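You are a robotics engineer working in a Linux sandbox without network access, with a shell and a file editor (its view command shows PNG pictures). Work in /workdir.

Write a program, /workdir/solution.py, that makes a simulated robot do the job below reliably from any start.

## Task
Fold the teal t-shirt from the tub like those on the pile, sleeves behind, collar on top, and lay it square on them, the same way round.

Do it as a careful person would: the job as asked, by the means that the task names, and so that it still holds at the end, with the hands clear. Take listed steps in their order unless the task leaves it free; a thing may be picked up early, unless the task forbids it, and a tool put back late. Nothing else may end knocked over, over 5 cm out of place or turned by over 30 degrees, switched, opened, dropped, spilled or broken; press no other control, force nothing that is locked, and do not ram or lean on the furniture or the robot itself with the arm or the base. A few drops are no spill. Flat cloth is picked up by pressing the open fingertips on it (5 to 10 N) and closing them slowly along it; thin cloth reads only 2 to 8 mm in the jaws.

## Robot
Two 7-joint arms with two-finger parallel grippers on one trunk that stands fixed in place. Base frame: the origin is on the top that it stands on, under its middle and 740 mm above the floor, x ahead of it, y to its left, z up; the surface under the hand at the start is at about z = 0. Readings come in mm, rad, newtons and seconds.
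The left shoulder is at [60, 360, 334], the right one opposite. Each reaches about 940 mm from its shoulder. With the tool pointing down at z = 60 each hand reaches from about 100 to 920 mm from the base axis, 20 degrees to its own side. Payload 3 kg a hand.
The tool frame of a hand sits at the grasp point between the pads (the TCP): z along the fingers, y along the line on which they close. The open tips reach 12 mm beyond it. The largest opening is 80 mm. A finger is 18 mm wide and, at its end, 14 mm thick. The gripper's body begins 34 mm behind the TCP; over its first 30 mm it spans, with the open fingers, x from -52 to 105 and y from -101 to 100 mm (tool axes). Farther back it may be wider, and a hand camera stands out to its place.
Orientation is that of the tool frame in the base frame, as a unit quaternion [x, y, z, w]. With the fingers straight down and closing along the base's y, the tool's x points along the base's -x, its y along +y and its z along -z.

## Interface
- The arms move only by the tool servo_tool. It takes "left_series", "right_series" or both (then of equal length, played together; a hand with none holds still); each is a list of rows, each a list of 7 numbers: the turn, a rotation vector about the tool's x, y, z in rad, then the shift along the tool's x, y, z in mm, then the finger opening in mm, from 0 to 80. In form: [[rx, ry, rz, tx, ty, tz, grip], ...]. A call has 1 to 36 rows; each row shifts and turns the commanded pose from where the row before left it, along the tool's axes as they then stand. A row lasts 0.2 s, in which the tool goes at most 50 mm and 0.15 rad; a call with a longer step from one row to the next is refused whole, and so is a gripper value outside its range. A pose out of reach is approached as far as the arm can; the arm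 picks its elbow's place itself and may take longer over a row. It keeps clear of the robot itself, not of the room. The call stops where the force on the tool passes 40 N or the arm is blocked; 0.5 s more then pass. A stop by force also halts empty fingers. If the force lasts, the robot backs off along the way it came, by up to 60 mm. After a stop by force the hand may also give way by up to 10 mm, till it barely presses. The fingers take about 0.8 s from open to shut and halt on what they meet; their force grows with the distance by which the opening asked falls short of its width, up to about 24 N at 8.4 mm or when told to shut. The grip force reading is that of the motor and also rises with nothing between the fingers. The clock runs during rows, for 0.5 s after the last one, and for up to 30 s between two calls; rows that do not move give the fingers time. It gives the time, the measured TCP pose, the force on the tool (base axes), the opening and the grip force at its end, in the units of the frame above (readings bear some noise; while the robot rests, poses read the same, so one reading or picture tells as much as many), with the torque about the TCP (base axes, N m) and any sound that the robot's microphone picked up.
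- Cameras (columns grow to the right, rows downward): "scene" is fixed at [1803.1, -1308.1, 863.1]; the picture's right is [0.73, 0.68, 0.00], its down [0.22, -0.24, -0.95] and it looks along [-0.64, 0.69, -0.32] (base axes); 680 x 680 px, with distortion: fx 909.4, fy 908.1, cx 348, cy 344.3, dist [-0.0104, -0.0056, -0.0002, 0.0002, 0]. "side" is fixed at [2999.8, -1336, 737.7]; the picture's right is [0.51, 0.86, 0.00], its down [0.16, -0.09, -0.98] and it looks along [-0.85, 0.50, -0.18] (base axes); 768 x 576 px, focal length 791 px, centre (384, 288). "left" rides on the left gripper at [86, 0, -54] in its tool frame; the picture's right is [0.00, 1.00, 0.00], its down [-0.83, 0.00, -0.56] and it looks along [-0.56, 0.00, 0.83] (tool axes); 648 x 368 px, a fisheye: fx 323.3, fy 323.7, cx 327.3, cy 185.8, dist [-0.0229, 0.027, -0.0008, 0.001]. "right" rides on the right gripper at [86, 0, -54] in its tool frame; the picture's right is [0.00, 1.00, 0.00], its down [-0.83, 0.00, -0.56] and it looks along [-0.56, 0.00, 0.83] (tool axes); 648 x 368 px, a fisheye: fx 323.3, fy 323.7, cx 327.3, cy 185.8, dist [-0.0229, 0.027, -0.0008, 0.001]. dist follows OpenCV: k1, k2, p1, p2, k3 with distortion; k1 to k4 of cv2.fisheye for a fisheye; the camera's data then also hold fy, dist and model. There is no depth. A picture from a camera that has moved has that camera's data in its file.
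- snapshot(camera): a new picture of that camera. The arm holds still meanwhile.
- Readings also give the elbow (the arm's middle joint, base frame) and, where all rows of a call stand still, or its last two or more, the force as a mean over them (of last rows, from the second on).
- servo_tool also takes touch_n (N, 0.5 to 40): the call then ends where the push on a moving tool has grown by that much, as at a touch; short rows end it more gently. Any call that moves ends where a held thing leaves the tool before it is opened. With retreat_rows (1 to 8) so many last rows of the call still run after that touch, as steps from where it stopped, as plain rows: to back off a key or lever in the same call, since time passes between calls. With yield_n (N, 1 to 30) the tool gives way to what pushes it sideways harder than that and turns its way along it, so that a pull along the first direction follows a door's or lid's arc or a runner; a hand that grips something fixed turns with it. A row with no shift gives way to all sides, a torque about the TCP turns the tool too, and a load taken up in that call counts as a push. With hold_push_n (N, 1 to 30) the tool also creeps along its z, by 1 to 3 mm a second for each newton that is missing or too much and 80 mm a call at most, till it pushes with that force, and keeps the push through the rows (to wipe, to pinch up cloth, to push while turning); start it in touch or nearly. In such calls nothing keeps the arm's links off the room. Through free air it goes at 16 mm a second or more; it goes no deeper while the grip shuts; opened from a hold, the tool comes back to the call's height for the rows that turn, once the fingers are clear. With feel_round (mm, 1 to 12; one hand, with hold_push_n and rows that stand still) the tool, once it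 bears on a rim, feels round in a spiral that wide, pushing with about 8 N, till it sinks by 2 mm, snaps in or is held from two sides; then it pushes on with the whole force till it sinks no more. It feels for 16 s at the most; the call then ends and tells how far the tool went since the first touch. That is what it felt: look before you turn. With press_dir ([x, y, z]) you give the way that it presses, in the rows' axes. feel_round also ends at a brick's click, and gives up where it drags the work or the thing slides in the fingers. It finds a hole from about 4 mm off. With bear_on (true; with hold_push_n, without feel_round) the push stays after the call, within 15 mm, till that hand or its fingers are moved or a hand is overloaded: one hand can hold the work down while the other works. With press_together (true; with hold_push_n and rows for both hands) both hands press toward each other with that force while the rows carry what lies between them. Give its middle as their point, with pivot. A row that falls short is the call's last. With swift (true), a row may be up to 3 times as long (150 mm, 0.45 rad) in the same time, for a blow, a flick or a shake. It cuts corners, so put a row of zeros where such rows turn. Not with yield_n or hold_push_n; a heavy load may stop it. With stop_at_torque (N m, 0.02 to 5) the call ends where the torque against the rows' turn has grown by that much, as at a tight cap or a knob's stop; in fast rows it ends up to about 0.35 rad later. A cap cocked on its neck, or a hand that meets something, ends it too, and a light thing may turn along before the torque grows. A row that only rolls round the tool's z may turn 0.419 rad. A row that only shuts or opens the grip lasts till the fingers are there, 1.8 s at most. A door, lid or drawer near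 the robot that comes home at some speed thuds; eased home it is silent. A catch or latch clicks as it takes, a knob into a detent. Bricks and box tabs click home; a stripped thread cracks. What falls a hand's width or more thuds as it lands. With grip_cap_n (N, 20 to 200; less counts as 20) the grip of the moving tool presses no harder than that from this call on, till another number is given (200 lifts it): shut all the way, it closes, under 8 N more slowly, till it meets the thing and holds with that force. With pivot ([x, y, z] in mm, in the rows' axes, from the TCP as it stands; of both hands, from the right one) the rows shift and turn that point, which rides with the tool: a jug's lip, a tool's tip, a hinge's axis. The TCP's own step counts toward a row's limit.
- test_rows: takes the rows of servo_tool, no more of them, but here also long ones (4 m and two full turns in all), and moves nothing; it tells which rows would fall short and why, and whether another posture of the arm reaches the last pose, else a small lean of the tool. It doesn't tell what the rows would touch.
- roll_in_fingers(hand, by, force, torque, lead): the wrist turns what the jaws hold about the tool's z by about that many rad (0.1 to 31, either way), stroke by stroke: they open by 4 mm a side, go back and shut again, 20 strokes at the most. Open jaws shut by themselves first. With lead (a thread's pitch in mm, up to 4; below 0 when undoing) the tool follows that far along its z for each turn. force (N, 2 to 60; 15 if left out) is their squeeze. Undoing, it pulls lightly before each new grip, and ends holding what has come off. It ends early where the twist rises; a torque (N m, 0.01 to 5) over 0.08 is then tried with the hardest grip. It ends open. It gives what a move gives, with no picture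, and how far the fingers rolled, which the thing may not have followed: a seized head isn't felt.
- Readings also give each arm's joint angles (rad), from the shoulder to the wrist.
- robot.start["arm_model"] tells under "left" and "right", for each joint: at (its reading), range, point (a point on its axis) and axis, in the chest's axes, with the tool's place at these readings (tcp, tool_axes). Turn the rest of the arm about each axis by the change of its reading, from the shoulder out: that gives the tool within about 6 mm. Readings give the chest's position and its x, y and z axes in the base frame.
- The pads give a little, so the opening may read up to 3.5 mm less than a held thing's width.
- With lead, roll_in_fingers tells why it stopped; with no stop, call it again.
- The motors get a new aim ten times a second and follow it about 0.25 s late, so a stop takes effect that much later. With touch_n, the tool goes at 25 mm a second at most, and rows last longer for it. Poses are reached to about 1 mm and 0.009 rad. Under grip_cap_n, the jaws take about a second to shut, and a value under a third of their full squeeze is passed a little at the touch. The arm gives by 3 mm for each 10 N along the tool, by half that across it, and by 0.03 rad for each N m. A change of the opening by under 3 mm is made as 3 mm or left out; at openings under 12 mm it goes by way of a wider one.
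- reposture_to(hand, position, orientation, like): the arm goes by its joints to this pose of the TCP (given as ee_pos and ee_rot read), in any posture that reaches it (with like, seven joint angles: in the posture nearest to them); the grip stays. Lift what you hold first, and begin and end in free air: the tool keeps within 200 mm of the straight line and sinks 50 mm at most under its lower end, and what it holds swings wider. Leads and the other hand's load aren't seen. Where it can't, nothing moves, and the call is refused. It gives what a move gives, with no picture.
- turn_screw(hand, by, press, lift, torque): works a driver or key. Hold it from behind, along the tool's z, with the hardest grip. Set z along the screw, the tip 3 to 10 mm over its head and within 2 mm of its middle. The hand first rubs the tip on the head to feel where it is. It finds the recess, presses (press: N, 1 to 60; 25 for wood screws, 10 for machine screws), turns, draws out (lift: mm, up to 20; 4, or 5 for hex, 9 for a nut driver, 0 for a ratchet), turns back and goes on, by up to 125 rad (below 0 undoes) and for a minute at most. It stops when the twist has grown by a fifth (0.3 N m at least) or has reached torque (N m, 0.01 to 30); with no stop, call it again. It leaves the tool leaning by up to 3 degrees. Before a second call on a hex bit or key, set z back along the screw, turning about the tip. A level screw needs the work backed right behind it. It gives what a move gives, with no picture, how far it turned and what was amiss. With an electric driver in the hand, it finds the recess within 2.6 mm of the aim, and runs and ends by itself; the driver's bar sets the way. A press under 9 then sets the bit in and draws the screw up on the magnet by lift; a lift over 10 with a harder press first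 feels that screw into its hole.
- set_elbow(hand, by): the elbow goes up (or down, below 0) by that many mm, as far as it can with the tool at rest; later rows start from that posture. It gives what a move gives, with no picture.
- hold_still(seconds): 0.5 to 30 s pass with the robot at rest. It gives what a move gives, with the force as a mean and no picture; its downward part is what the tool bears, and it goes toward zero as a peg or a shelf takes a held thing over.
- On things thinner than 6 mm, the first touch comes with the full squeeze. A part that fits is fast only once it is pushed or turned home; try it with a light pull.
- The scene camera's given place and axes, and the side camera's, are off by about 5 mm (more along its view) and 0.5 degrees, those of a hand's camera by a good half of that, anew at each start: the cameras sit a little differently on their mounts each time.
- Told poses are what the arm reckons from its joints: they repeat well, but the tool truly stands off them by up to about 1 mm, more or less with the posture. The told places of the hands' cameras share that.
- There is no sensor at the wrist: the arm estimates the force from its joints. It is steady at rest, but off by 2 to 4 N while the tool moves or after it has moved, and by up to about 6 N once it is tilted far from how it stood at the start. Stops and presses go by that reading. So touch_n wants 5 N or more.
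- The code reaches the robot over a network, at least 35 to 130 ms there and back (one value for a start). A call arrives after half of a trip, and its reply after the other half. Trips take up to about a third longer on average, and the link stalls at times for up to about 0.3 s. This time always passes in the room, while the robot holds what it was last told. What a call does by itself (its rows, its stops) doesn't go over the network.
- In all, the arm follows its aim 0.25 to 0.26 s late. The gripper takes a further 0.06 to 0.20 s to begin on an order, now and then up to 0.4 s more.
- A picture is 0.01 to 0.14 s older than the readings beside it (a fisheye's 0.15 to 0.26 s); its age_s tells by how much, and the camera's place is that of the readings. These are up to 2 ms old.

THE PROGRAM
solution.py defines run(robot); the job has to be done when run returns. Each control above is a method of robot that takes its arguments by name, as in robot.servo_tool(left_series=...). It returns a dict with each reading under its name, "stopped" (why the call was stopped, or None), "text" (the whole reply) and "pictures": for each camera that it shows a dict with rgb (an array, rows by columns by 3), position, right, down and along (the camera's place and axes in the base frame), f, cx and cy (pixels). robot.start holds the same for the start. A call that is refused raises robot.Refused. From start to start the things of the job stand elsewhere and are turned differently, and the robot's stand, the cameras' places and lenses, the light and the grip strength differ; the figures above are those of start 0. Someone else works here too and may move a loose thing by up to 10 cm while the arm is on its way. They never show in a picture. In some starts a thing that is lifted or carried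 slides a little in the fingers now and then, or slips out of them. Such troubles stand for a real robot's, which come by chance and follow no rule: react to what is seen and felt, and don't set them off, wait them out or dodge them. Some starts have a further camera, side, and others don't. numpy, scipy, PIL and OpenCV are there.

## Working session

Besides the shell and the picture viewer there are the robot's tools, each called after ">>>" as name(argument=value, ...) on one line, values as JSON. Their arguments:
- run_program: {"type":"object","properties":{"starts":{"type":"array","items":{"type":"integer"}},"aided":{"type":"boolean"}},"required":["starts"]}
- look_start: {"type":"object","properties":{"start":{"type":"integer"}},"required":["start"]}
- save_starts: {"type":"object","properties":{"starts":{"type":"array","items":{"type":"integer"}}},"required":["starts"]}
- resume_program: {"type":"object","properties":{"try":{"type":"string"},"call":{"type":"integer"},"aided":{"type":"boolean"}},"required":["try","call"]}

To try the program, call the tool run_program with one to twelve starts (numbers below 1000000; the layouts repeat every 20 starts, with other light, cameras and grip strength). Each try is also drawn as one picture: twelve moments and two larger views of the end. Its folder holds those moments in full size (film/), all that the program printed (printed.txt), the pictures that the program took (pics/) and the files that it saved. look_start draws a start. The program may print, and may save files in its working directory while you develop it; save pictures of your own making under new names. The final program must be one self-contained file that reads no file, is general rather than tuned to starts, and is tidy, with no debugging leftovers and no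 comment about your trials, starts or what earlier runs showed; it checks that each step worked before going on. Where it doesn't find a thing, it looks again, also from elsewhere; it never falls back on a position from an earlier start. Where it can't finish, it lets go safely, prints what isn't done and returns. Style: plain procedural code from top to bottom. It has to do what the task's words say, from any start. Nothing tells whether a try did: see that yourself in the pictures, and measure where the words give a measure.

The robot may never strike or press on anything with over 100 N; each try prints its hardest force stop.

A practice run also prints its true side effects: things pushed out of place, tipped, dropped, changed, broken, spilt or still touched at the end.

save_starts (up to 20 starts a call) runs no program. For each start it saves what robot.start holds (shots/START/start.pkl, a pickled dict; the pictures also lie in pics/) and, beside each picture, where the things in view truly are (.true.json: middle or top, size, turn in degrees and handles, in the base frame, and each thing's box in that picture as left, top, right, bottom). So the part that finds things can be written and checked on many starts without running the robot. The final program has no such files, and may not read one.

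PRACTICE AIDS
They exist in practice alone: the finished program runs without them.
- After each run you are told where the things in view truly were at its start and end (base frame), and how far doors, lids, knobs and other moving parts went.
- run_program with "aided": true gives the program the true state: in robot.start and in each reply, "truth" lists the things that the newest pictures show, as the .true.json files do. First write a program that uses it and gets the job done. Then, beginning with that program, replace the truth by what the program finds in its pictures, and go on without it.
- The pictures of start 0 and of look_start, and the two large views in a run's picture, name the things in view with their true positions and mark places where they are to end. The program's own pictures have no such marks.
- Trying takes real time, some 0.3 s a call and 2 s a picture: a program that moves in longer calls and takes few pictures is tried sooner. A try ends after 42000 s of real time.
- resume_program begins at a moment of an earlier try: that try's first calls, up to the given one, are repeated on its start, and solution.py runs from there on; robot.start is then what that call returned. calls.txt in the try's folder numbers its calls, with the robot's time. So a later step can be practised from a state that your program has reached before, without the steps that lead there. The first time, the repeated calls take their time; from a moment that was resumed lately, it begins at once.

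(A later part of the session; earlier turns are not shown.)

```bash
cd /workdir; ls; ls dev; ls runs | tail -30; wc -l dev/final.py
```

```text
dev
pics
runs
shots
solution.py
start0
__pycache__
base.py
cal.py
cal2.py
chain.py
dbg.py
dbg2.py
e1.py
e10.py
e2.py
e3.py
e4.py
e5.py
e6.py
e7.py
e8.py
e9.py
fin.py
final.py
grips.py
lib.py
lib_v1.py
lib_v2.py
lock
meas.py
mk.sh
mock.py
mont.py
p1.py
p2.py
see.py
show.py
stages.py
tools.py
v17.py
013_start97
014_start93
015_start0
015_start1
015_start7
015_start9
016_start102
016_start103
016_start104
016_start105
016_start106
016_start107
016_start111
016_start112
016_start116
016_start117
016_start120
016_start123
017_start126
017_start128
017_start129
017_start131
017_start133
017_start134
017_start136
017_start143
017_start146
017_start151
017_start156
017_start163
907 dev/final.py
```

```bash
cd /workdir; sed -n 1,480p dev/final.py
```

```text
"""Folds the loose t-shirt like those on the pile and lays it on them.

The shirt is lifted by its cuffs and laid out, flung flat by its hem, and folded under along both sides.
The strip is then lifted by its middle, so that it hangs doubled, and laid on the pile.
Lengths are in mm and angles in degrees. A frame is an origin and the direction from hem to neck.
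"""
import cv2
import numpy as np
from scipy import ndimage
from scipy.spatial.transform import Rotation as Rot

HANDS = ("left", "right")
SIDE = {"left": 1, "right": -1}
OTHER = {"left": "right", "right": "left"}
UP = np.array([0.0, 0, 1])
DOWN = Rot.from_quat([0, 1, 0, 0])

# The robot's shape: shoulders, upright posts (place, radius), links, and balls that enclose an arm.
SHOULDER = {"left": np.array([60.0, 360, 334]), "right": np.array([60.0, -360, 334])}
POSTS = [(SHOULDER["left"][:2], 90), (SHOULDER["right"][:2], 90), (np.zeros(2), 65)]
UPPER_ARM, FOREARM, WRIST_NEAR, WRIST_FAR = 326.6, 392.8, 255, 700
BALL_RADII = np.array([80, 80, 80, 68, 32, 32, 57, 88, 52, 52, 43, 43, 34.0])

# The gripper's shape, in tool axes.
TIP = 12
CAMERA_AT = np.array([86.0, 0, -54])
HAND_BALLS = np.array([[0, 60, -70], [0, -60, -70], [80, 0, -55.0]])
BODY = np.array([[x, y, -34.0] for x in (-52, 0, 45) for y in (-100, -50, 0, 50, 100)]
                + [[x, y, z] for x, z in ((75, -34.0), (105, -34.0), (105, -64.0)) for y in (-30, 0, 30)])
BACK = np.array([[-52.0, y, z] for y in (-100, -50, 0, 50, 100) for z in (-34, -80, -125)])

# Pictures are turned into maps of the table on this grid.
CELL = 2.0
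GRID = np.stack(np.meshgrid(np.arange(80, 860, CELL), np.arange(-760, 860, CELL), indexing="ij"), -1)

# The flat shirt's outline as (distance from the hem, distance from the midline).
TOP_EDGE = [(406, 0), (408, 25), (419, 46), (401, 70), (372, 145), (345, 190)]
HALF_OUTLINE = TOP_EDGE + [(255, 185), (240, 165), (0, 160)]
OUTLINE = np.array(HALF_OUTLINE + [(u, -v) for u, v in HALF_OUTLINE[:0:-1]], float)
SLEEVE_REACH = 238
HEAP_AREA, PRINT_AREA = 55000, 2500
TUB_HEIGHT = 72

# The hands' path for the fling, one point a row: (distance short of its end, height).
FLING = [(209, 454), (241, 439), (96, 435), (30, 404), (111, 464), (247, 414),
         (300, 410), (244, 402), (169, 278), (108, 144), (54, 95), (0, 45)]

# Distances from the midline at which the cloth is pinched. The second side fold ends up wider than the first.
HEM_LANE, SHOULDER_LANE, STRIP_LANE = 72, {1: 76, -1: 68}, 55
OPENING, FOUR_LAYERS = 40, 4.6
HANG_TILT, MOST_STRAIN, PULL_LIFT, SLACK = 0, 30, 10, -1

MOST_ROUNDS, LAST_RESTART, LAST_ROUND = 10, 420, 680

state = {}


class Trouble(Exception):
    """A step did not work."""


# ---------------------------------------------------------------- geometry

def unit(v):
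    return np.asarray(v, float) / (np.linalg.norm(v, axis=-1, keepdims=True) + 1e-9)


def across(v):
    """The direction a quarter turn to the left of v."""
    return np.array([-v[1], v[0]])


def heading(v):
    return np.degrees(np.arctan2(v[1], v[0]))


def direction(angle):
    return np.array([np.cos(np.radians(angle)), np.sin(np.radians(angle))])


def local(points, frame):
    """Table points as (distance along the frame, distance to its right)."""
    origin, axis = frame
    return np.stack([(points - origin) @ axis, (origin - points) @ across(axis)], -1)


def world(u, v, frame):
    origin, axis = frame
    return origin + u * axis - v * across(axis)


def upright(yaw):
    """Fingers down, closing along heading yaw + 90, with the camera at heading yaw + 180."""
    return Rot.from_euler("z", yaw, degrees=True) * DOWN


def pitched(yaw, pitch):
    """Upright, with the fingertips swung toward the camera's side."""
    return upright(yaw) * Rot.from_euler("y", pitch, degrees=True)


def yaw_of(hand, rot):
    """The yaw of an orientation without its lean, within half a turn of the hand's usual one."""
    quat = (rot * DOWN.inv()).as_quat()
    usual = -70 * SIDE[hand]
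    return (np.degrees(2 * np.arctan2(quat[2], quat[3])) - usual + 180) % 360 - 180 + usual


def between(hand, first, last, count):
    """count + 1 orientations from first to last, turning the way round that the wrist allows."""
    yaws = [yaw_of(hand, rot) for rot in (first, last)]
    tilts = [(rot * upright(yaw).inv()).as_rotvec() for rot, yaw in zip((first, last), yaws)]
    return Rot.from_rotvec(np.linspace(*tilts, count + 1)) * upright(np.linspace(*yaws, count + 1)[:, None])


# ---------------------------------------------------------------- postures

def arm_balls(hand, pos, rots):
    """For each orientation, the centres of the balls round the arm and the distance from shoulder to wrist."""
    axes = rots.as_matrix().reshape(-1, 3, 3)
    axis = axes[:, :, 2]
    shoulder, top = SHOULDER[hand], pos - 207 * axis
    inward = unit(shoulder - top - ((shoulder - top) * axis).sum(1, keepdims=True) * axis)
    wrist = top + 88 * inward
    span = np.linalg.norm(wrist - shoulder, axis=1, keepdims=True)
    ahead = (wrist - shoulder) / span
    foot = np.minimum((span ** 2 + UPPER_ARM ** 2 - FOREARM ** 2) / (2 * span), UPPER_ARM)
    height = np.sqrt(np.maximum(UPPER_ARM ** 2 - foot ** 2, 0))
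    elbow = shoulder + foot * ahead + height * unit(UP - ahead[:, 2:] * ahead)
    balls = [shoulder + (elbow - shoulder) * t for t in (0, 0.5, 1)]
    balls += [elbow + (wrist - elbow) * t + bulge * np.cross(axis, inward)
              for t, bulge in ((0.3, 0), (0.6, 70), (0.8, 70), (1, 70), (1, 0))]
    balls += [top + d * axis for d in (-30, 50)] + [pos + axes @ centre for centre in HAND_BALLS]
    return np.stack(balls, 1), span[:, 0]


def strain(pos, rots, span):
    """How far each orientation is from being easy to reach and clear of the table and the things on it."""
    cost = np.maximum(WRIST_NEAR - span, 0) + 2 * np.maximum(span - WRIST_FAR, 0)
    points = pos + np.einsum("nij,kj->nki", rots.as_matrix().reshape(-1, 3, 3), BODY)
    cost += 3 * np.maximum(16 - points[..., 2], 0).max(1)
    for low, high, top in state["boxes"].values():
        depth = np.minimum((points[..., :2] - low).min(-1), (high - points[..., :2]).min(-1))
        cost += 3 * np.maximum(np.minimum(depth + 15, top + 10 - points[..., 2]), 0).max(1)
    for post, radius in POSTS:
        cost += 3 * np.maximum(radius + 10 - np.linalg.norm(points[..., :2] - post, axis=-1), 0).max(1)
    return cost


def crowding(pos, rots, balls, other_pos, other_rot, other_balls, margin):
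    """How far each of one arm's orientations is from being clear of the other arm."""
    gaps = np.linalg.norm(balls[:, :, None] - other_balls, axis=-1) - BALL_RADII[:, None] - BALL_RADII
    depth = margin - gaps.min((1, 2))
    mine, other = rots.as_matrix().reshape(-1, 3, 3), other_rot.as_matrix().reshape(-1, 3, 3)
    for shift, a, b in ((pos - other_pos, mine, other), (other_pos - pos, other, mine)):
        points = (shift + BACK @ a.transpose(0, 2, 1)) @ b
        inside = np.minimum(points - [-53, -102, -130], [105, 102, -32] - points).min(-1)
        depth = np.maximum(depth, 2 * inside.max(1))
    return np.maximum(depth, 0)


def lean(places, level=False, margin=25):
    """The least leaning orientations that suit {hand: (position, yaw or fixed orientation)}, and their strain.

    level keeps both fingertips equally high; margin is the room to leave between the arms."""
    steps = np.arange(-48, 49, 4.0)
    pitch, roll = (a.ravel() for a in np.meshgrid(steps, [0.0] if level else steps[2:-2]))
    tilts = Rot.from_rotvec(np.c_[roll, pitch, 0 * roll], degrees=True)
    arms, costs = {}, {}
    for hand in HANDS:
        pos, aim = np.asarray(places[hand][0], float), places[hand][1]
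        fixed = isinstance(aim, Rot)
        rots = Rot.concatenate([aim]) if fixed else upright(aim) * tilts
        balls, span = arm_balls(hand, pos, rots)
        arms[hand] = (pos, rots, balls)
        costs[hand] = np.zeros(1) if fixed else 0.01 * (pitch ** 2 + roll ** 2) + strain(pos, rots, span)
    best = {hand: int(costs[hand].argmin()) for hand in HANDS}
    for hand, weight in (("left", 0.15), ("right", 1), ("left", 1), ("right", 1)):
        (pos, rots, balls), chosen = arms[OTHER[hand]], best[OTHER[hand]]
        crowds = crowding(*arms[hand], pos, rots[chosen], balls[chosen], margin)
        best[hand] = int((costs[hand] + weight * crowds).argmin())
        crowd = crowds[best[hand]]
        if not crowd and weight == 1:
            break
    return {h: arms[h][1][best[h]] for h in HANDS}, crowd + sum(costs[h][best[h]] for h in HANDS)


# ---------------------------------------------------------------- moving

def note(reply):
    """Keeps the robot's readings and each hand's pose."""
    state["reply"] = reply
    for hand in HANDS:
        state[hand] = (np.array(reply[hand + "_ee_pos"], float), Rot.from_quat(reply[hand + "_ee_rot"]))
    return reply


def at(hand):
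    return state[hand][0]


def width(hand):
    return state["reply"][hand + "_grip_width"]


def holding(hand):
    return state["grip"][hand] == 0 and 1 < width(hand) < 22


def rows_of(hand, track):
    """The rows that lead the hand through a list of (position, orientation, opening)."""
    rows, (pos, rot) = [], state[hand]
    for to_pos, to_rot, grip in track:
        turn, shift = (rot.inv() * to_rot).as_rotvec(), rot.inv().apply(to_pos - pos)
        rows.append([*turn.tolist(), *shift.tolist(), float(grip)])
        pos, rot = to_pos, to_rot
    return rows


def send(tracks, **options):
    """Plays the hands' tracks; only an awaited touch may end them early."""
    rows = {hand: rows_of(hand, track) for hand, track in tracks.items()}
    state["grip"].update({hand: track[-1][2] for hand, track in tracks.items()})
    for i in range(0, max(map(len, rows.values())), 36):
        reply = note(state["robot"].servo_tool(**{h + "_series": rows[h][i:i + 36] for h in rows}, **options))
        if reply["stopped"] and "touch_n" in options:
            return
        if reply["stopped"]:
            raise Trouble("a move " + reply["stopped"])
        if any("out of reach" in key for key in reply):
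            raise Trouble("a move fell short")


def tracks_of(legs, margin):
    """Each leg maps hands to (position, yaw or orientation, opening); None or nothing keeps a value.

    A leg may also give the longest "step" of a row, its least number of "rows" and "level" fingertips."""
    now = {h: (*state[h], state["grip"][h]) for h in HANDS}
    tracks = {h: [] for h in HANDS if any(h in leg for leg in legs)}
    for leg in legs:
        goal, count, step = {}, leg.get("rows", 1), leg.get("step", 47)
        for h in HANDS:
            pos, aim, grip = (*leg.get(h, ()), None, None, None)[:3]
            if aim is None:
                aim = now[h][1] if pos is None else yaw_of(h, now[h][1])
            goal[h] = [now[h][0] if pos is None else np.array(pos, float), aim, now[h][2] if grip is None else grip]
        for h, rot in lean(goal, leg.get("level", False), margin)[0].items():
            goal[h][1] = rot
        for h in tracks:
            rots = between(h, now[h][1], goal[h][1], 12)
            turn = 12 * (rots[:-1].inv() * rots[1:]).magnitude().max()
            count = max(count, np.linalg.norm(goal[h][0] - now[h][0]) / step, turn / (0.42 if step > 50 else 0.14))
        count = int(np.ceil(count))
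        for h in tracks:
            rots, line = between(h, now[h][1], goal[h][1], count), np.linspace(now[h][0], goal[h][0], count + 1)
            tracks[h] += [(line[k], rots[k], goal[h][2]) for k in range(1, count + 1)]
        now = goal
    return tracks


def plan(legs):
    """Tracks that the robot says it can follow, with the arms leaning further apart if need be; else None."""
    for margin in (25, 55, 85, 120):
        tracks = tracks_of(legs, margin)
        samples = {h: track[::-((len(track) + 35) // 36)][::-1] for h, track in tracks.items()}
        reply = state["robot"].test_rows(**{h + "_series": rows_of(h, track) for h, track in samples.items()})
        if not any("fall short" in key for key in reply):
            return tracks
    return None


def go(*legs, **options):
    tracks = plan(legs)
    if tracks is None:
        raise Trouble("a move was out of the arms' reach")
    send(tracks, **options)


def carry(*legs, **options):
    go(*legs, **options)
    if not all(map(holding, HANDS)):
        raise Trouble("the shirt slipped out of the fingers")


def set_fingers(opening, hands=HANDS):
    send({h: [(*state[h], opening)] for h in hands})


def parked(hand):
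    return {hand: ([380, 480 * SIDE[hand], 420], -90 * SIDE[hand], 80)}


def raised(by, hands=HANDS):
    return {h: (at(h) + by * UP,) for h in hands}


def pair(centre, z, half, line=90, step=47):
    """A leg that sets the hands side by side, cameras outward; line is the heading from the right to the left."""
    return {h: ([*(centre + SIDE[h] * half * direction(line)), z], line - 90 - 90 * SIDE[h])
            for h in HANDS} | {"step": step}


def pair_of(left, right):
    """The centre, half span and line of two hands' places."""
    left, right = left[:2], right[:2]
    return (left + right) / 2, np.linalg.norm(left - right) / 2, (heading(left - right) + 90) % 360 - 90


def follow(end, way, path, half, line, step=35):
    """Legs for both hands along (distance short of the end, height) points."""
    return [pair(end - way * short, z, half, line, step) for short, z in path]


def untangle():
    """Legs that lift the hands off the table and bring them side by side."""
    legs = [{h: ([*at(h)[:2], max(at(h)[2], 130)],) for h in HANDS}] if min(at(h)[2] for h in HANDS) < 125 else []
    centre, _, line = pair_of(at("left"), at("right"))
    if abs(line - 90) > 45:
        legs += [pair(centre, 260, 230, 45 + line / 2), pair(np.array([430, centre[1] / 2]), 330, 280)]
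    return legs


# ---------------------------------------------------------------- seeing

def picture_from(eye, hand="right", park=True):
    """A picture that looks down from eye; park first takes the other hand out of the view."""
    rot = pitched(180, 24)
    leg = {hand: (np.asarray(eye, float) - rot.apply(CAMERA_AT), rot, 80)}
    go(*(untangle() + [leg | parked(OTHER[hand])] if park else [leg]), {"rows": 2})
    return state["robot"].snapshot(camera=hand)["pictures"][hand]


def top_view(pic, z):
    """A hand camera's picture as a map of the level z, and where that map isn't hidden by the fingers."""
    rays = np.dstack([GRID, np.full(GRID.shape[:2], z)]) - pic["position"]
    x, y, depth = (rays @ np.asarray(pic[axis], float) for axis in ("right", "down", "along"))
    radius = np.hypot(x, y) + 1e-9
    angle = np.arctan2(radius, depth)
    scale = angle * np.polyval([*pic["dist"][3::-1], 1], angle ** 2) / radius
    pixels = np.dstack([pic["cx"] + pic["f"] * x * scale, pic["cy"] + pic["fy"] * y * scale]).astype(np.float32)
    clear = np.full(pic["rgb"].shape[:2], 255, np.uint8)
    clear[255:, :235] = clear[255:, 420:] = 0
    view = cv2.remap(pic["rgb"], pixels, None, cv2.INTER_LINEAR).astype(np.float32)
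    return view, cv2.remap(clear, pixels, None, cv2.INTER_NEAREST) > 0


def teal(view):
    red, green, blue = np.moveaxis(cv2.GaussianBlur(view, (0, 0), 0.8), -1, 0)
    return ((green - red) / (red + green + blue + 15) > 0.05) & (blue < 1.3 * green)


def area(mask):
    return mask.sum() * CELL ** 2


def middle_of(mask):
    return GRID[mask].mean(0)


def bounds(mask):
    return GRID[mask].min(0), GRID[mask].max(0)


def patches(mask, least):
    """The mask's filled patches of more than that area, largest first."""
    labels, _ = ndimage.label(ndimage.binary_opening(ndimage.binary_fill_holes(
        ndimage.binary_closing(mask, iterations=2))))
    areas = np.bincount(labels.ravel())[1:] * CELL ** 2
    return [labels == i + 1 for i in np.argsort(-areas) if areas[i] > least]


def hull_of(mask):
    corners = cv2.convexHull(np.argwhere(mask)[:, ::-1].astype(np.int32))
    return cv2.fillConvexPoly(np.zeros(mask.shape, np.uint8), corners, 1) > 0


def squareness(mask):
    """The share of its enclosing rectangle that a patch's hull fills."""
    size = cv2.minAreaRect(GRID[mask].astype(np.float32))[1]
    return area(hull_of(mask)) / ((size[0] + CELL) * (size[1] + CELL))


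def extreme(mask, way):
    points = GRID[mask]
    reach = points @ unit(way)
    return points[reach > reach.max() - 2].mean(0)


def outer(points, u, side):
    """How far the cloth reaches to one side of its frame's axis, at the distance u along it."""
    return (points[abs(points[:, 0] - u) < 8, 1] * side).max(initial=0)


def find_things(pic):
    """The patches of the mat, the tub and the pile, or None if one of them or the loose shirt isn't seen."""
    view, valid = top_view(pic, 0.0)
    x, y = np.moveaxis(GRID, -1, 0)
    smooth = cv2.GaussianBlur(view, (0, 0), 1.5) + 4
    table = np.median(smooth[valid & (x < 300) & (abs(y) < 450)], axis=0)
    red, _, blue = np.moveaxis(smooth / table, -1, 0)
    mats = patches(valid & (red < 0.72 * blue) & (red < 0.9), 100000)
    shirts = sorted(patches(teal(view) & valid, 15000), key=squareness)
    if not mats or len(shirts) != 2 or squareness(shirts[1]) < 0.88:
        return None
    mat = mats[0] & (mats[0].sum(1, keepdims=True) * CELL > 200) & (mats[0].sum(0) * CELL > 200)
    if not mat.any():
        return None
    pile, (low, high) = hull_of(shirts[1]), bounds(mat)
    white = valid & (x > low[0] - 30) & (x < high[0]) & ~pile & (blue > 1.3) & (red > 0.9)
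    tubs = patches(ndimage.binary_opening(white, iterations=2), 25000)
    if not tubs:
        return None
    return mat, min(tubs, key=lambda tub: np.linalg.norm(middle_of(tub) - middle_of(mat))), pile


def pile_middle():
    low, high, _ = state["boxes"]["pile"]
    return (low + high) / 2


def shirt_in(pic, z=4.0):
    """The loose shirt's patch. Also keeps track of the pile, and of how much of the shirt's print shows."""
    view, valid = top_view(pic, z)
    cloth = teal(view) & valid
    for patch in map(hull_of, patches(cloth, 15000)):
        like_pile = abs(area(patch) / state["pile area"] - 1) < 0.15 and squareness(patch) > 0.88
        if like_pile and np.linalg.norm(middle_of(patch) - pile_middle()) < 130:
            state["boxes"]["pile"] = (*bounds(patch), state["top"])
    low, high, _ = state["boxes"]["pile"]
    on_pile = ((GRID > low - 22) & (GRID < high + 8)).all(-1)
    shirts = patches(cloth & ~on_pile & (GRID[..., 0] < state["edge"] + 40), 12000)
    if not shirts:
        return None
    state["print"] = area(shirts[0] & ~cloth)
    return shirts[0]


def look(height=700, z=4.0):
    """The loose shirt's patch, seen from above the mat or else from beside that place."""
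    x, y = state["centre"]
    for eye in ([x, min(y, 100), height], [x - 60, y - 120, 700], [x - 60, y + 60, 660]):
        shirt = shirt_in(picture_from(eye), z)
        if shirt is not None:
            return shirt
    raise Trouble("the shirt isn't in view")


def look_at_pile(z):
    """The patch of the pile with whatever lies on it, and the patch of red print on top, seen from above."""
    for shift in ([20, 0], [-30, 60]):
        view, valid = top_view(picture_from([*(pile_middle() + shift), 520]), z)
        near = [p for p in patches(teal(view) & valid, 15000) if np.linalg.norm(middle_of(p) - pile_middle()) < 130]
        if near:
            mark = ndimage.binary_erosion(hull_of(near[0]), iterations=8) & (view[..., 0] > 1.6 * view[..., 1])
            if area(mark) > 300:
                return near[0], mark
    raise Trouble("the pile's top isn't in view")


def fit_shirt(mask):
    """The frame and the length of the flat outline that covers the patch best, and how well it does (up to 1)."""
    small = np.pad(mask[::2, ::2].astype(np.float32) * 2 - 1, 85, constant_values=-1)
    best = (-np.inf,)
    for angle in range(0, 360, 3):
        axis = direction(angle)
        corners = np.array([world(u - 210, v, (np.zeros(2), axis)) for u, v in OUTLINE]) / (2 * CELL) + 85
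        stamp = np.zeros((171, 171), np.float32)
        cv2.fillPoly(stamp, [np.round(corners[:, ::-1] * 8).astype(np.int32)], 1, shift=3)
        _, score, _, (j, i) = cv2.minMaxLoc(cv2.matchTemplate(small, stamp, cv2.TM_CCORR))
        best = max(best, (score / stamp.sum(), tuple(GRID[2 * i, 2 * j] - 210 * axis), tuple(axis)))
    frame = (np.array(best[1]), np.array(best[2]))
    points = local(GRID[mask], frame)

    lanes = np.arange(-120, 121, 4)
    top = np.array([points[abs(points[:, 1] - v) < 2.5, 0].max(initial=0) for v in lanes])
    us, vs = np.array(TOP_EDGE).T
    shift = min(range(-30, 31, 2),
                key=lambda d: np.polyfit(lanes, top - np.interp(abs(lanes - d), vs, us), 1, full=True)[1].sum())
    neck = world(top[abs(lanes - shift) < 60].max(), shift, frame)
```

```bash
cd /workdir; sed -n 480,960p dev/final.py
```

```text
    band = points[points[:, 0] < points[:, 0].min() + 90]
    hem = world(np.percentile(points[abs(points[:, 1]) < 100, 0], 0.5) - 2, band[:, 1].mean(), frame)
    return (hem, unit(neck - hem)), np.linalg.norm(neck - hem), best[0]


# ---------------------------------------------------------------- taking hold

def clearance(points):
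    """How far the points are from the table's far edge, the robot, the tub and the pile."""
    gaps = [state["edge"] + 40 - points[..., 0]]
    gaps += [np.linalg.norm(points - post, axis=-1) - radius for post, radius in POSTS]
    gaps += [np.maximum(low - points, points - high).max(-1) for low, high, _ in state["boxes"].values()]
    return np.min(gaps, 0)


def spot(mask, wish, closing):
    """The place nearest to the wished one at which the hand has room and both open fingers rest on the cloth."""
    depth = cv2.distanceTransform(mask.astype(np.uint8), cv2.DIST_L2, 5) * CELL
    points = GRID[mask]
    cells = [(points + way * closing * (OPENING / 2 + 1) - GRID[0, 0]) / CELL for way in (1, -1)]
    under = np.min([ndimage.map_coordinates(depth, cell.T, order=1) for cell in cells], 0)
    cost = np.linalg.norm(points - wish, axis=1) + 4 * np.maximum(6 - under, 0)
    if not state["on pile"]:
        cost += 10 * np.maximum(30 - clearance(points), 0)
    return points[cost.argmin()]


def pinch(spots, *approach, opening=OPENING, push=7):
    """Presses the open fingers on the cloth at {hand: (place, yaw)} and shuts them; tells whether all hold it."""
    floor = state["top"] + 6 if state["on pile"] else 0
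    above, near, on = ({h: ([*xy, floor + z], yaw, opening) for h, (xy, yaw) in spots.items()} for z in (120, 46, 18))
    go(*approach, above, near | {"level": True}, on | {"level": True, "rows": 2})
    grips = [opening] * (8 if state["on pile"] else 4) + [0]
    send({h: [(*state[h], grip) for grip in grips] for h in spots}, hold_push_n=push, grip_cap_n=20)
    if all(map(holding, spots)):
        return True
    set_fingers(opening, spots)
    go(raised(115, spots))
    return False


def pinch_pair(left, right, **options):
    centre, half, line = pair_of(left, right)
    approach = pair(centre, 260, 230, 45 + line / 2) if abs(line - 90) > 45 else pair(centre, 280, max(half, 140), line)
    return pinch({"left": (left, line - 180), "right": (right, line)}, approach, **options)


def tip_grasp(hand, tip, outward, inset):
    """The strain, place and yaw of the easiest pinch that sweeps a tip's cloth outward against the other finger."""
    choices = [(np.inf, tuple(tip), -90 * SIDE[hand])]
    for swing in (-36, -24, -12, 0, 12):
        xy = tip - inset * direction(outward + swing)
        for yaw in outward + swing + np.arange(-450, 451, 180):
            wrist_turn = yaw - heading(xy - SHOULDER[hand][:2]) + 45 * SIDE[hand]
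            if abs(wrist_turn) < 145 and abs(yaw + 70 * SIDE[hand]) < 170:
                cost = lean({hand: ([*xy, 15], yaw), OTHER[hand]: state[OTHER[hand]]}, level=True)[1]
                choices.append((cost + 0.2 * abs(swing) + 0.03 * abs(yaw + 90 * SIDE[hand]), tuple(xy), yaw))
    return min(choices)


def take_by_cuffs(mask):
    """Takes the tips at the ends of the heap's longest extent: the far one with the right hand, then the near one.

    Where the right hand can't get at the far tip, the left first draws it to that side."""
    axis = max(range(5, 71, 2), key=lambda angle: np.ptp(GRID[mask] @ direction(angle)))
    outward, inset = axis - 38, 5
    near, far = extreme(mask, -direction(axis - 5)), extreme(mask, direction(outward))
    aside = near + min(np.linalg.norm(far - near), 240) * direction(-15)
    aside[0] = min(aside[0], state["edge"] - 10)
    for _ in range(5):
        hand, (cost, *grasp) = "right", tip_grasp("right", far, outward, inset)
        if cost > 28:
            go({"right": ([430, -250, 400], 90)})
            hand, (cost, *grasp) = "left", tip_grasp("left", far, outward, inset)
        if not pinch({hand: grasp}):
            inset += 5
        elif hand == "right":
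            go(raised(45, [hand]), {hand: ([*aside, 80], pitched(90, -35))})
            break
        else:
            far, outward = aside - [0, 15], -30
            go(raised(45, [hand]), {hand: ([*aside, 80],)}, {hand: ([*far, 28],)})
            set_fingers(44, [hand])
        mask = look()
        gap = np.linalg.norm(GRID - far, axis=-1)
        far = extreme(mask & (gap < gap[mask].min() + 50), direction(outward))
    else:
        raise Trouble("the far sleeve couldn't be pinched")
    for inset in (5, 10, 16):
        mask = shirt_in(picture_from([max(near[0] + 20, 410), near[1] + 80, 600], "left", park=False))
        tip = near if mask is None else extreme(mask, -direction(axis - 25))
        if pinch({"left": tip_grasp("left", tip, axis + 167, inset)[1:]}):
            return
    raise Trouble("the near sleeve couldn't be pinched")


def take_by_end(mask, outward, leftward, depth=130, spread=0.7):
    """Pinches the corners of the end that lies outward, the left hand taking the one that lies leftward.

    They are sought within depth of that end; spread weighs how far out to the sides they lie."""
    for attempt in range(3):
        if attempt:
            mask = look_at_pile(state["top"])[0] if state["on pile"] else look()
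        reach = GRID @ outward
        end = mask & (reach > reach[mask].max() - depth)
        left, right = (extreme(end, outward + spread * SIDE[h] * leftward) for h in HANDS)
        line = unit(left - right)
        if np.linalg.norm(left - right) < 130:
            raise Trouble("the shirt's end lies bunched")
        if pinch_pair(spot(mask, left - 10 * line, across(line)), spot(mask, right + 10 * line, across(line))):
            return
    raise Trouble("the shirt's corners couldn't be pinched")


def let_go(way, opening):
    """Opens just enough to free a fold, and draws the fingers out of it."""
    set_fingers(opening)
    go({h: (at(h) + [*(way * 10), 30], state[h][1]) for h in HANDS},
       {h: (at(h) + [*(way * 10), 110],) for h in HANDS})


def put_down():
    """Lays whatever the hands still hold on the mat, and opens them."""
    hands = [h for h in HANDS if holding(h)]
    idle = [h for h in HANDS if h not in hands]
    try:
        if idle:
            set_fingers(44, idle)
        if len(hands) == 1:
            go(raised(100, idle), parked(idle[0]))
        if hands:
            shift = state["centre"] - np.mean([at(h)[:2] for h in hands], 0)
            go(raised(100, hands), *({h: ([*(at(h)[:2] + shift + [dx, 0]), z],) for h in hands}
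                                     for dx, z in ((110, 340), (-30, 95))))
            state["on pile"] = False
    finally:
        set_fingers(44)


# ---------------------------------------------------------------- spreading the shirt out

def choose_lay(poses, footprint, ahead):
    """Where a lay should end, the way it should run (roughly the heading ahead) and the hands' line for it.

    poses lists (hand, distance short of the end, distance to the left, height) that should be easy to reach;
    footprint is the laid cloth's outline in the same terms."""
    x, y = np.moveaxis(GRID, -1, 0)
    ends = GRID[(abs(y - state["centre"][1]) < 130) & (x < state["edge"] + 20) & (GRID % 10 == 0).all(-1)]
    rim = np.concatenate([np.linspace(a, b, int(np.linalg.norm(b - a) / 50) + 1, endpoint=False)
                          for a, b in zip(footprint, np.roll(footprint, -1, 0))])
    best = (np.inf,)
    for turn in range(-30, 31, 5):
        way, left = direction(ahead + turn), direction(90 + turn)
        room = clearance(ends[:, None] - rim[:, :1] * way + rim[:, 1:] * left).min(1)
        cost = 0.02 * turn ** 2 + 0.04 * np.maximum(35 - room, 0) ** 2
        for hand, short, aside, z in poses:
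            xy = ends - short * way + aside * left
            span = np.hypot(np.linalg.norm(xy - SHOULDER[hand][:2], axis=1) - 88, z - 127)
            cost += 0.003 * (np.maximum(290 - span, 0) ** 2 + np.maximum(span - 660, 0) ** 2)
            cost += 0.005 * np.maximum(250 - np.linalg.norm(xy - SHOULDER[OTHER[hand]][:2], axis=1), 0) ** 2
        if ahead == 0:
            cost += 0.0005 * (ends[:, 0] - state["edge"]) ** 2
        best = min(best, (cost.min(), tuple(ends[cost.argmin()]), turn))
    _, end, turn = best
    return np.array(end), direction(ahead + turn), 90 + turn


def stretch(centre, z, least, most, line):
    """Lifts the shirt to that place and draws the hands apart till it is taut; returns a half span just short of that."""
    carry(raised(60), pair(centre, z, min(least, pair_of(at("left"), at("right"))[1]), line))
    carry(pair(centre, z, most, line, step=6), touch_n=5)
    return pair_of(at("left"), at("right"))[1] - 4


def shake_out():
    """Shakes the held shirt and lays it down toward the robot; returns the way in which its free end lies."""
    poses = [(h, short, aside * SIDE[h], z) for h in HANDS
             for short, aside, z in ((320, 200, 330), (0, 200, 95), (230, 125, 15))]
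    footprint = np.array([(-20, 215), (130, 195), (255, 195), (285, -110), (130, -170), (-20, -215)])
    end, way, line = choose_lay(poses, footprint, 180)
    half = stretch(end - 200 * way, 390, 160, 235, line)
    swings = [(200 + swing, 390) for swing in (80, 80, -50, -80, -80, 50, 80, 80, -50, -80, -80)]
    carry(*follow(end, way, swings, half, line, step=140), swift=True)
    carry(*follow(end, way, [(320, 330), (65, 98), (0, 95)], half, line, step=40))
    set_fingers(44)
    return -way


def take_by_hem(mask, outward, leftward):
    """Takes the hem; where the arms would have to cross for that, first lays it down turned by a quarter."""
    if leftward[1] < -0.3:
        take_by_end(mask, outward, -leftward)
        way = np.array([0, -1.0 if state["centre"][1] > 0 else 1.0])
        end = state["centre"] + [20, 0] + 130 * way
        half = stretch(end - 230 * way, 450, 120, 170, 180)
        carry(*follow(end, way, [(0, 60)], half, 180))
        set_fingers(44)
        mask, outward, leftward = look(), way, direction(0)
    take_by_end(mask, outward, leftward)


def fling():
    """Swings the shirt by its hem so that it lands flat, with its neck toward the robot."""
    poses = [(h, short, 145 * SIDE[h], z) for h in HANDS for short, z in ((300, 410), (30, 404), (0, 45))]
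    poses += [(h, short, 75 * SIDE[h] * side, 15) for h in HANDS for short, side in ((-10, 1), (340, -1))]
    end, way, line = choose_lay(poses, OUTLINE - [33, 0], 0)
    half = stretch(end - 150 * way, 450, 120, 170, line)

    # The lean changes evenly along the swing, so that each point of it takes exactly one row.
    far, near = (lean(leg)[0] for leg in follow(end, way, [(0, 45), (300, 410)], half, line))
    leans = {h: between(h, far[h], near[h], 300) for h in HANDS}
    legs = follow(end, way, FLING, half, line, step=149)
    carry(*(leg | {h: (leg[h][0], leans[h][short]) for h in HANDS} for leg, (short, _) in zip(legs, FLING)), swift=True)
    set_fingers(44)


def spread_out(mask, frame, known):
    """One go at laying the shirt flat and face up; known tells that the frame shows where its hem is."""
    if known:
        take_by_hem(mask, -frame[1], across(frame[1]) * (-1 if state["print"] > PRINT_AREA else 1))
    else:
        if area(mask) < HEAP_AREA:
            take_by_cuffs(mask)
        else:
            take_by_end(mask, direction(180), direction(90), depth=200, spread=1.5)
        outward = shake_out()
        take_by_hem(look(), outward, across(outward))
    fling()


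# ---------------------------------------------------------------- folding

def fold_under(mask, frame, length, side):
    """Lifts one side's fold line till the sleeve hangs free, and lays it back with the side and sleeve beneath."""
    points = local(GRID[mask], frame)
    hem = points[abs(points[:, 1] - side * HEM_LANE) < 24, 0].min(initial=np.inf)
    if abs(hem) > 40:
        raise Trouble("the hem doesn't lie straight")
    far, near = world(hem + 18, side * HEM_LANE, frame), world(length - 44, side * SHOULDER_LANE[side], frame)
    out = -side * across(frame[1])
    if not pinch_pair(*((far, near) if out[1] > 0 else (near, far))):
        return False
    centre, half, line = pair_of(at("left"), at("right"))
    high = SLEEVE_REACH - SHOULDER_LANE[side] + 28
    carry(*follow(centre, out, [(10, 35), (high - 22, high), (high - 16, high + 3)], half + 2, line), {"rows": 2},
          *follow(centre, out, [(high - 22, high - 26), (15, 36), (0, 30)], half + 2, line, step=25))
    let_go(out, 26)
    return True


def fold_sides(mask, frame, length):
    """Folds both sides under; returns the strip's frame and length."""
    stations = np.arange(30, 370, 10)
    for side in (1, -1):
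        if not fold_under(mask, frame, length, side) and not fold_under(look(), frame, length, side):
            raise Trouble("a side's fold line couldn't be pinched")
        mask = look(700 if side > 0 else 560, 8.0)
        points = local(GRID[mask], frame)
        edge = np.array([outer(points, u, side) for u in stations])
        if edge.min() < 55 or edge.max() > 115:
            raise Trouble("a side didn't fold straight")
    slope, offset = np.polyfit(stations, [(outer(points, u, 1) - outer(points, u, -1)) / 2 for u in stations], 1)
    origin = world(0, offset, frame)
    frame = (origin, unit(world(100, offset + 100 * slope, frame) - origin))
    return frame, local(GRID[mask], frame)[:, 0].max()


def measure_pile():
    """The pile's frame, from its middle toward its collar, and its length and width."""
    patch, mark = look_at_pile(state["top"] - 8)
    centre, _, angle = cv2.minAreaRect(GRID[patch].astype(np.float32))
    sides = [direction(angle + turn) for turn in (0, 90, 180, 270)]
    frame = (np.array(centre), max(sides, key=lambda way: way @ (centre - middle_of(mark))))
    state["boxes"]["pile"] = (*bounds(patch), state["top"])
    return frame, np.ptp(local(GRID[patch], frame), axis=0) + 1


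def take_strip(frame, u):
    """Pinches all layers of the strip at the distance u from its hem."""
    spots = {h: world(u, SIDE[h] * STRIP_LANE, frame) for h in HANDS}
    if not any(pinch_pair(*spots.values(), opening=44, push=push) for push in (8, 10)):
        raise Trouble("the folded strip couldn't be pinched")
    for hand in HANDS:
        for further in (6, 12):
            if not holding(hand) or width(hand) < FOUR_LAYERS:
                set_fingers(44, [hand])
                place = world(u, SIDE[hand] * (STRIP_LANE + further), frame)
                pinch({hand: (place, yaw_of(hand, state[hand][1]))}, opening=44, push=10)
        if not holding(hand) or width(hand) < FOUR_LAYERS:
            raise Trouble("the fingers missed the strip's lower layers")


def lay_on_pile(strip, length, pile, size):
    """Lays the strip doubled on the pile; returns by how much the arms' reach left it short of its place."""
    hang, top, way = size[0] - 6, state["top"], -pile[1]
    take_strip(strip, length - hang - 10)
    centre, half, line = pair_of(at("left"), at("right"))
    half, pile_line = half - SLACK, heading(way) + 90
    for short in range(0, 180, 10):
        end = world(15 + short - size[0] / 2, local(centre, strip)[1], pile)
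        over, *down = follow(end, way, [(hang + 13, top + hang + 24), (15, top + 36), (0, top + 30)], half, pile_line, 42)
        tilted = pitched(pile_line, -HANG_TILT)
        if HANG_TILT and arm_balls("right", np.array(over["right"][0]), tilted)[1] > WRIST_NEAR:
            over["right"] = (over["right"][0], tilted)
        tracks = lean(down[-1])[1] < MOST_STRAIN and plan([pair(centre, top + hang + 24, half, line), over, {}, *down])
        if tracks:
            break
    else:
        raise Trouble("the pile is out of the left arm's reach")
    send(tracks)
    state["on pile"] = True
    let_go(way, 32)
    go(pair(pile[0] + [-40, 100], 300, 140))
    return short


def draw_forward(pile, size, short, by):
    """Draws the folded shirt, whose fold lies short of the pile's far edge, toward that edge."""
    way = -pile[1]
    for push in (8, 10):
        if pinch({"right": (world(27 + short - size[0] / 2, 0, pile), heading(way) + 90)}, parked("left"), push=push):
            break
    else:
        raise Trouble("the folded shirt couldn't be drawn into place")
    start, rot = at("right") + PULL_LIFT * UP, state["right"][1]
    go({"right": (start, rot)}, {"right": (start + [*(way * by), 0], rot), "step": 18})
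    set_fingers(32, ["right"])
    go(raised(110, ["right"]))


def overhang(pile, size):
    """How far the folded shirt juts out over the pile at its collar, its fold and either side."""
    patch, mark = look_at_pile(state["top"] + 10)
    points = local(GRID[patch], pile)
    jut = np.array([points[:, 0].max(), -points[:, 0].min(), points[:, 1].max(), -points[:, 1].min()])
    if np.ptp(local(GRID[mark], pile)[:, 0]) > 70:
        raise Trouble("the folded shirt doesn't cover the pile")
    return jut - np.repeat(size, 2) / 2


def fold_and_stack(mask, frame, length):
    strip, length = fold_sides(mask, frame, length)
    pile, size = measure_pile()
    if pile[1][0] > -0.7:
        raise Trouble("the pile's collar doesn't face the robot")
    short = lay_on_pile(strip, length, pile, size)
    if short > 10:
        draw_forward(pile, size, short, short + 3)
    jut = overhang(pile, size)
    if jut[0] > 14 and jut[1] < 5:
        draw_forward(pile, size, jut[0] - 3, jut[0] - 3)
        jut = overhang(pile, size)
    if jut.max() > 26:
        raise Trouble(f"the folded shirt juts out over the pile by {jut.max():.0f} mm")


# ---------------------------------------------------------------- the job

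def survey():
    """Finds the mat, the tub and the pile, and feels how high the pile is."""
    for eye in ([480, 90, 700], [430, 180, 700], [530, -120, 700]):
        things = find_things(picture_from(eye))
        if things:
            break
    else:
        raise Trouble("the shirt, the tub, the mat and the pile weren't all found")
    mat, tub, pile = things
    (low, high), mat_corner = bounds(tub), bounds(mat)[1]

    # The tub's near wall may lie in shade and be missing from its patch.
    low[1] = np.clip(mat_corner[1] + 18, low[1] - 40, low[1] - 10)
    state["boxes"]["tub"] = (low, high, TUB_HEIGHT)
    state["edge"] = mat_corner[0]
    state["centre"] = np.array([state["edge"] - 190, (low[1] + bounds(pile)[1][1]) / 2])

    go({"right": ([*middle_of(pile), 200], 90, 0)}, {"right": ([*middle_of(pile), 120],)})
    go({"right": ([*middle_of(pile), TIP + 5],), "step": 3}, touch_n=7)
    if not state["reply"]["stopped"]:
        raise Trouble("the pile wasn't felt where it was seen")
    state["top"] = at("right")[2] - TIP
    state["boxes"]["pile"] = (*bounds(pile), state["top"])
    state["pile area"] = area(pile)


def take_off_pile():
    take_by_end(look_at_pile(state["top"])[0], direction(180), direction(90), depth=90, spread=1.5)
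    state["on pile"] = False
    shake_out()


def work():
    """Spreads, folds and stacks the shirt, starting over where a step fails; returns what is left undone, if anything."""
    undone, known = "the shirt isn't folded", False
    for _ in range(MOST_ROUNDS):
        if state["reply"]["time_s"] > (LAST_RESTART if state["on pile"] else LAST_ROUND):
            break
        try:
            if state["on pile"]:
                take_off_pile()
            mask = look()
            frame, length, fit = fit_shirt(mask)
            if fit > 0.82 and length > 398 and frame[1][0] < -0.85 and state["print"] > PRINT_AREA:
                fold_and_stack(mask, frame, length)
                return None
            undone, known = "the shirt didn't come to lie flat, so it isn't folded", fit > 0.55 and not known
            spread_out(mask, frame, known)
        except Trouble as trouble:
            undone = f"the shirt isn't folded neatly on the pile: {trouble}"
            print("A step failed:", trouble)
            put_down()
    return undone


def run(robot):
    state.update({"robot": robot, "boxes": {}, "grip": dict.fromkeys(HANDS, 80), "on pile": False})
    note(robot.start)
    try:
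        survey()
        undone = work()
    except (Trouble, robot.Refused) as trouble:
        undone = f"the shirt isn't folded neatly on the pile: {trouble}"
    try:
        set_fingers(60)
        go(*untangle(), parked("left") | parked("right"))
    except (Trouble, robot.Refused) as trouble:
        print("The hands couldn't be withdrawn:", trouble)
    print(f"Not done: {undone}" if undone else "The shirt is folded and lies on the pile.")
```

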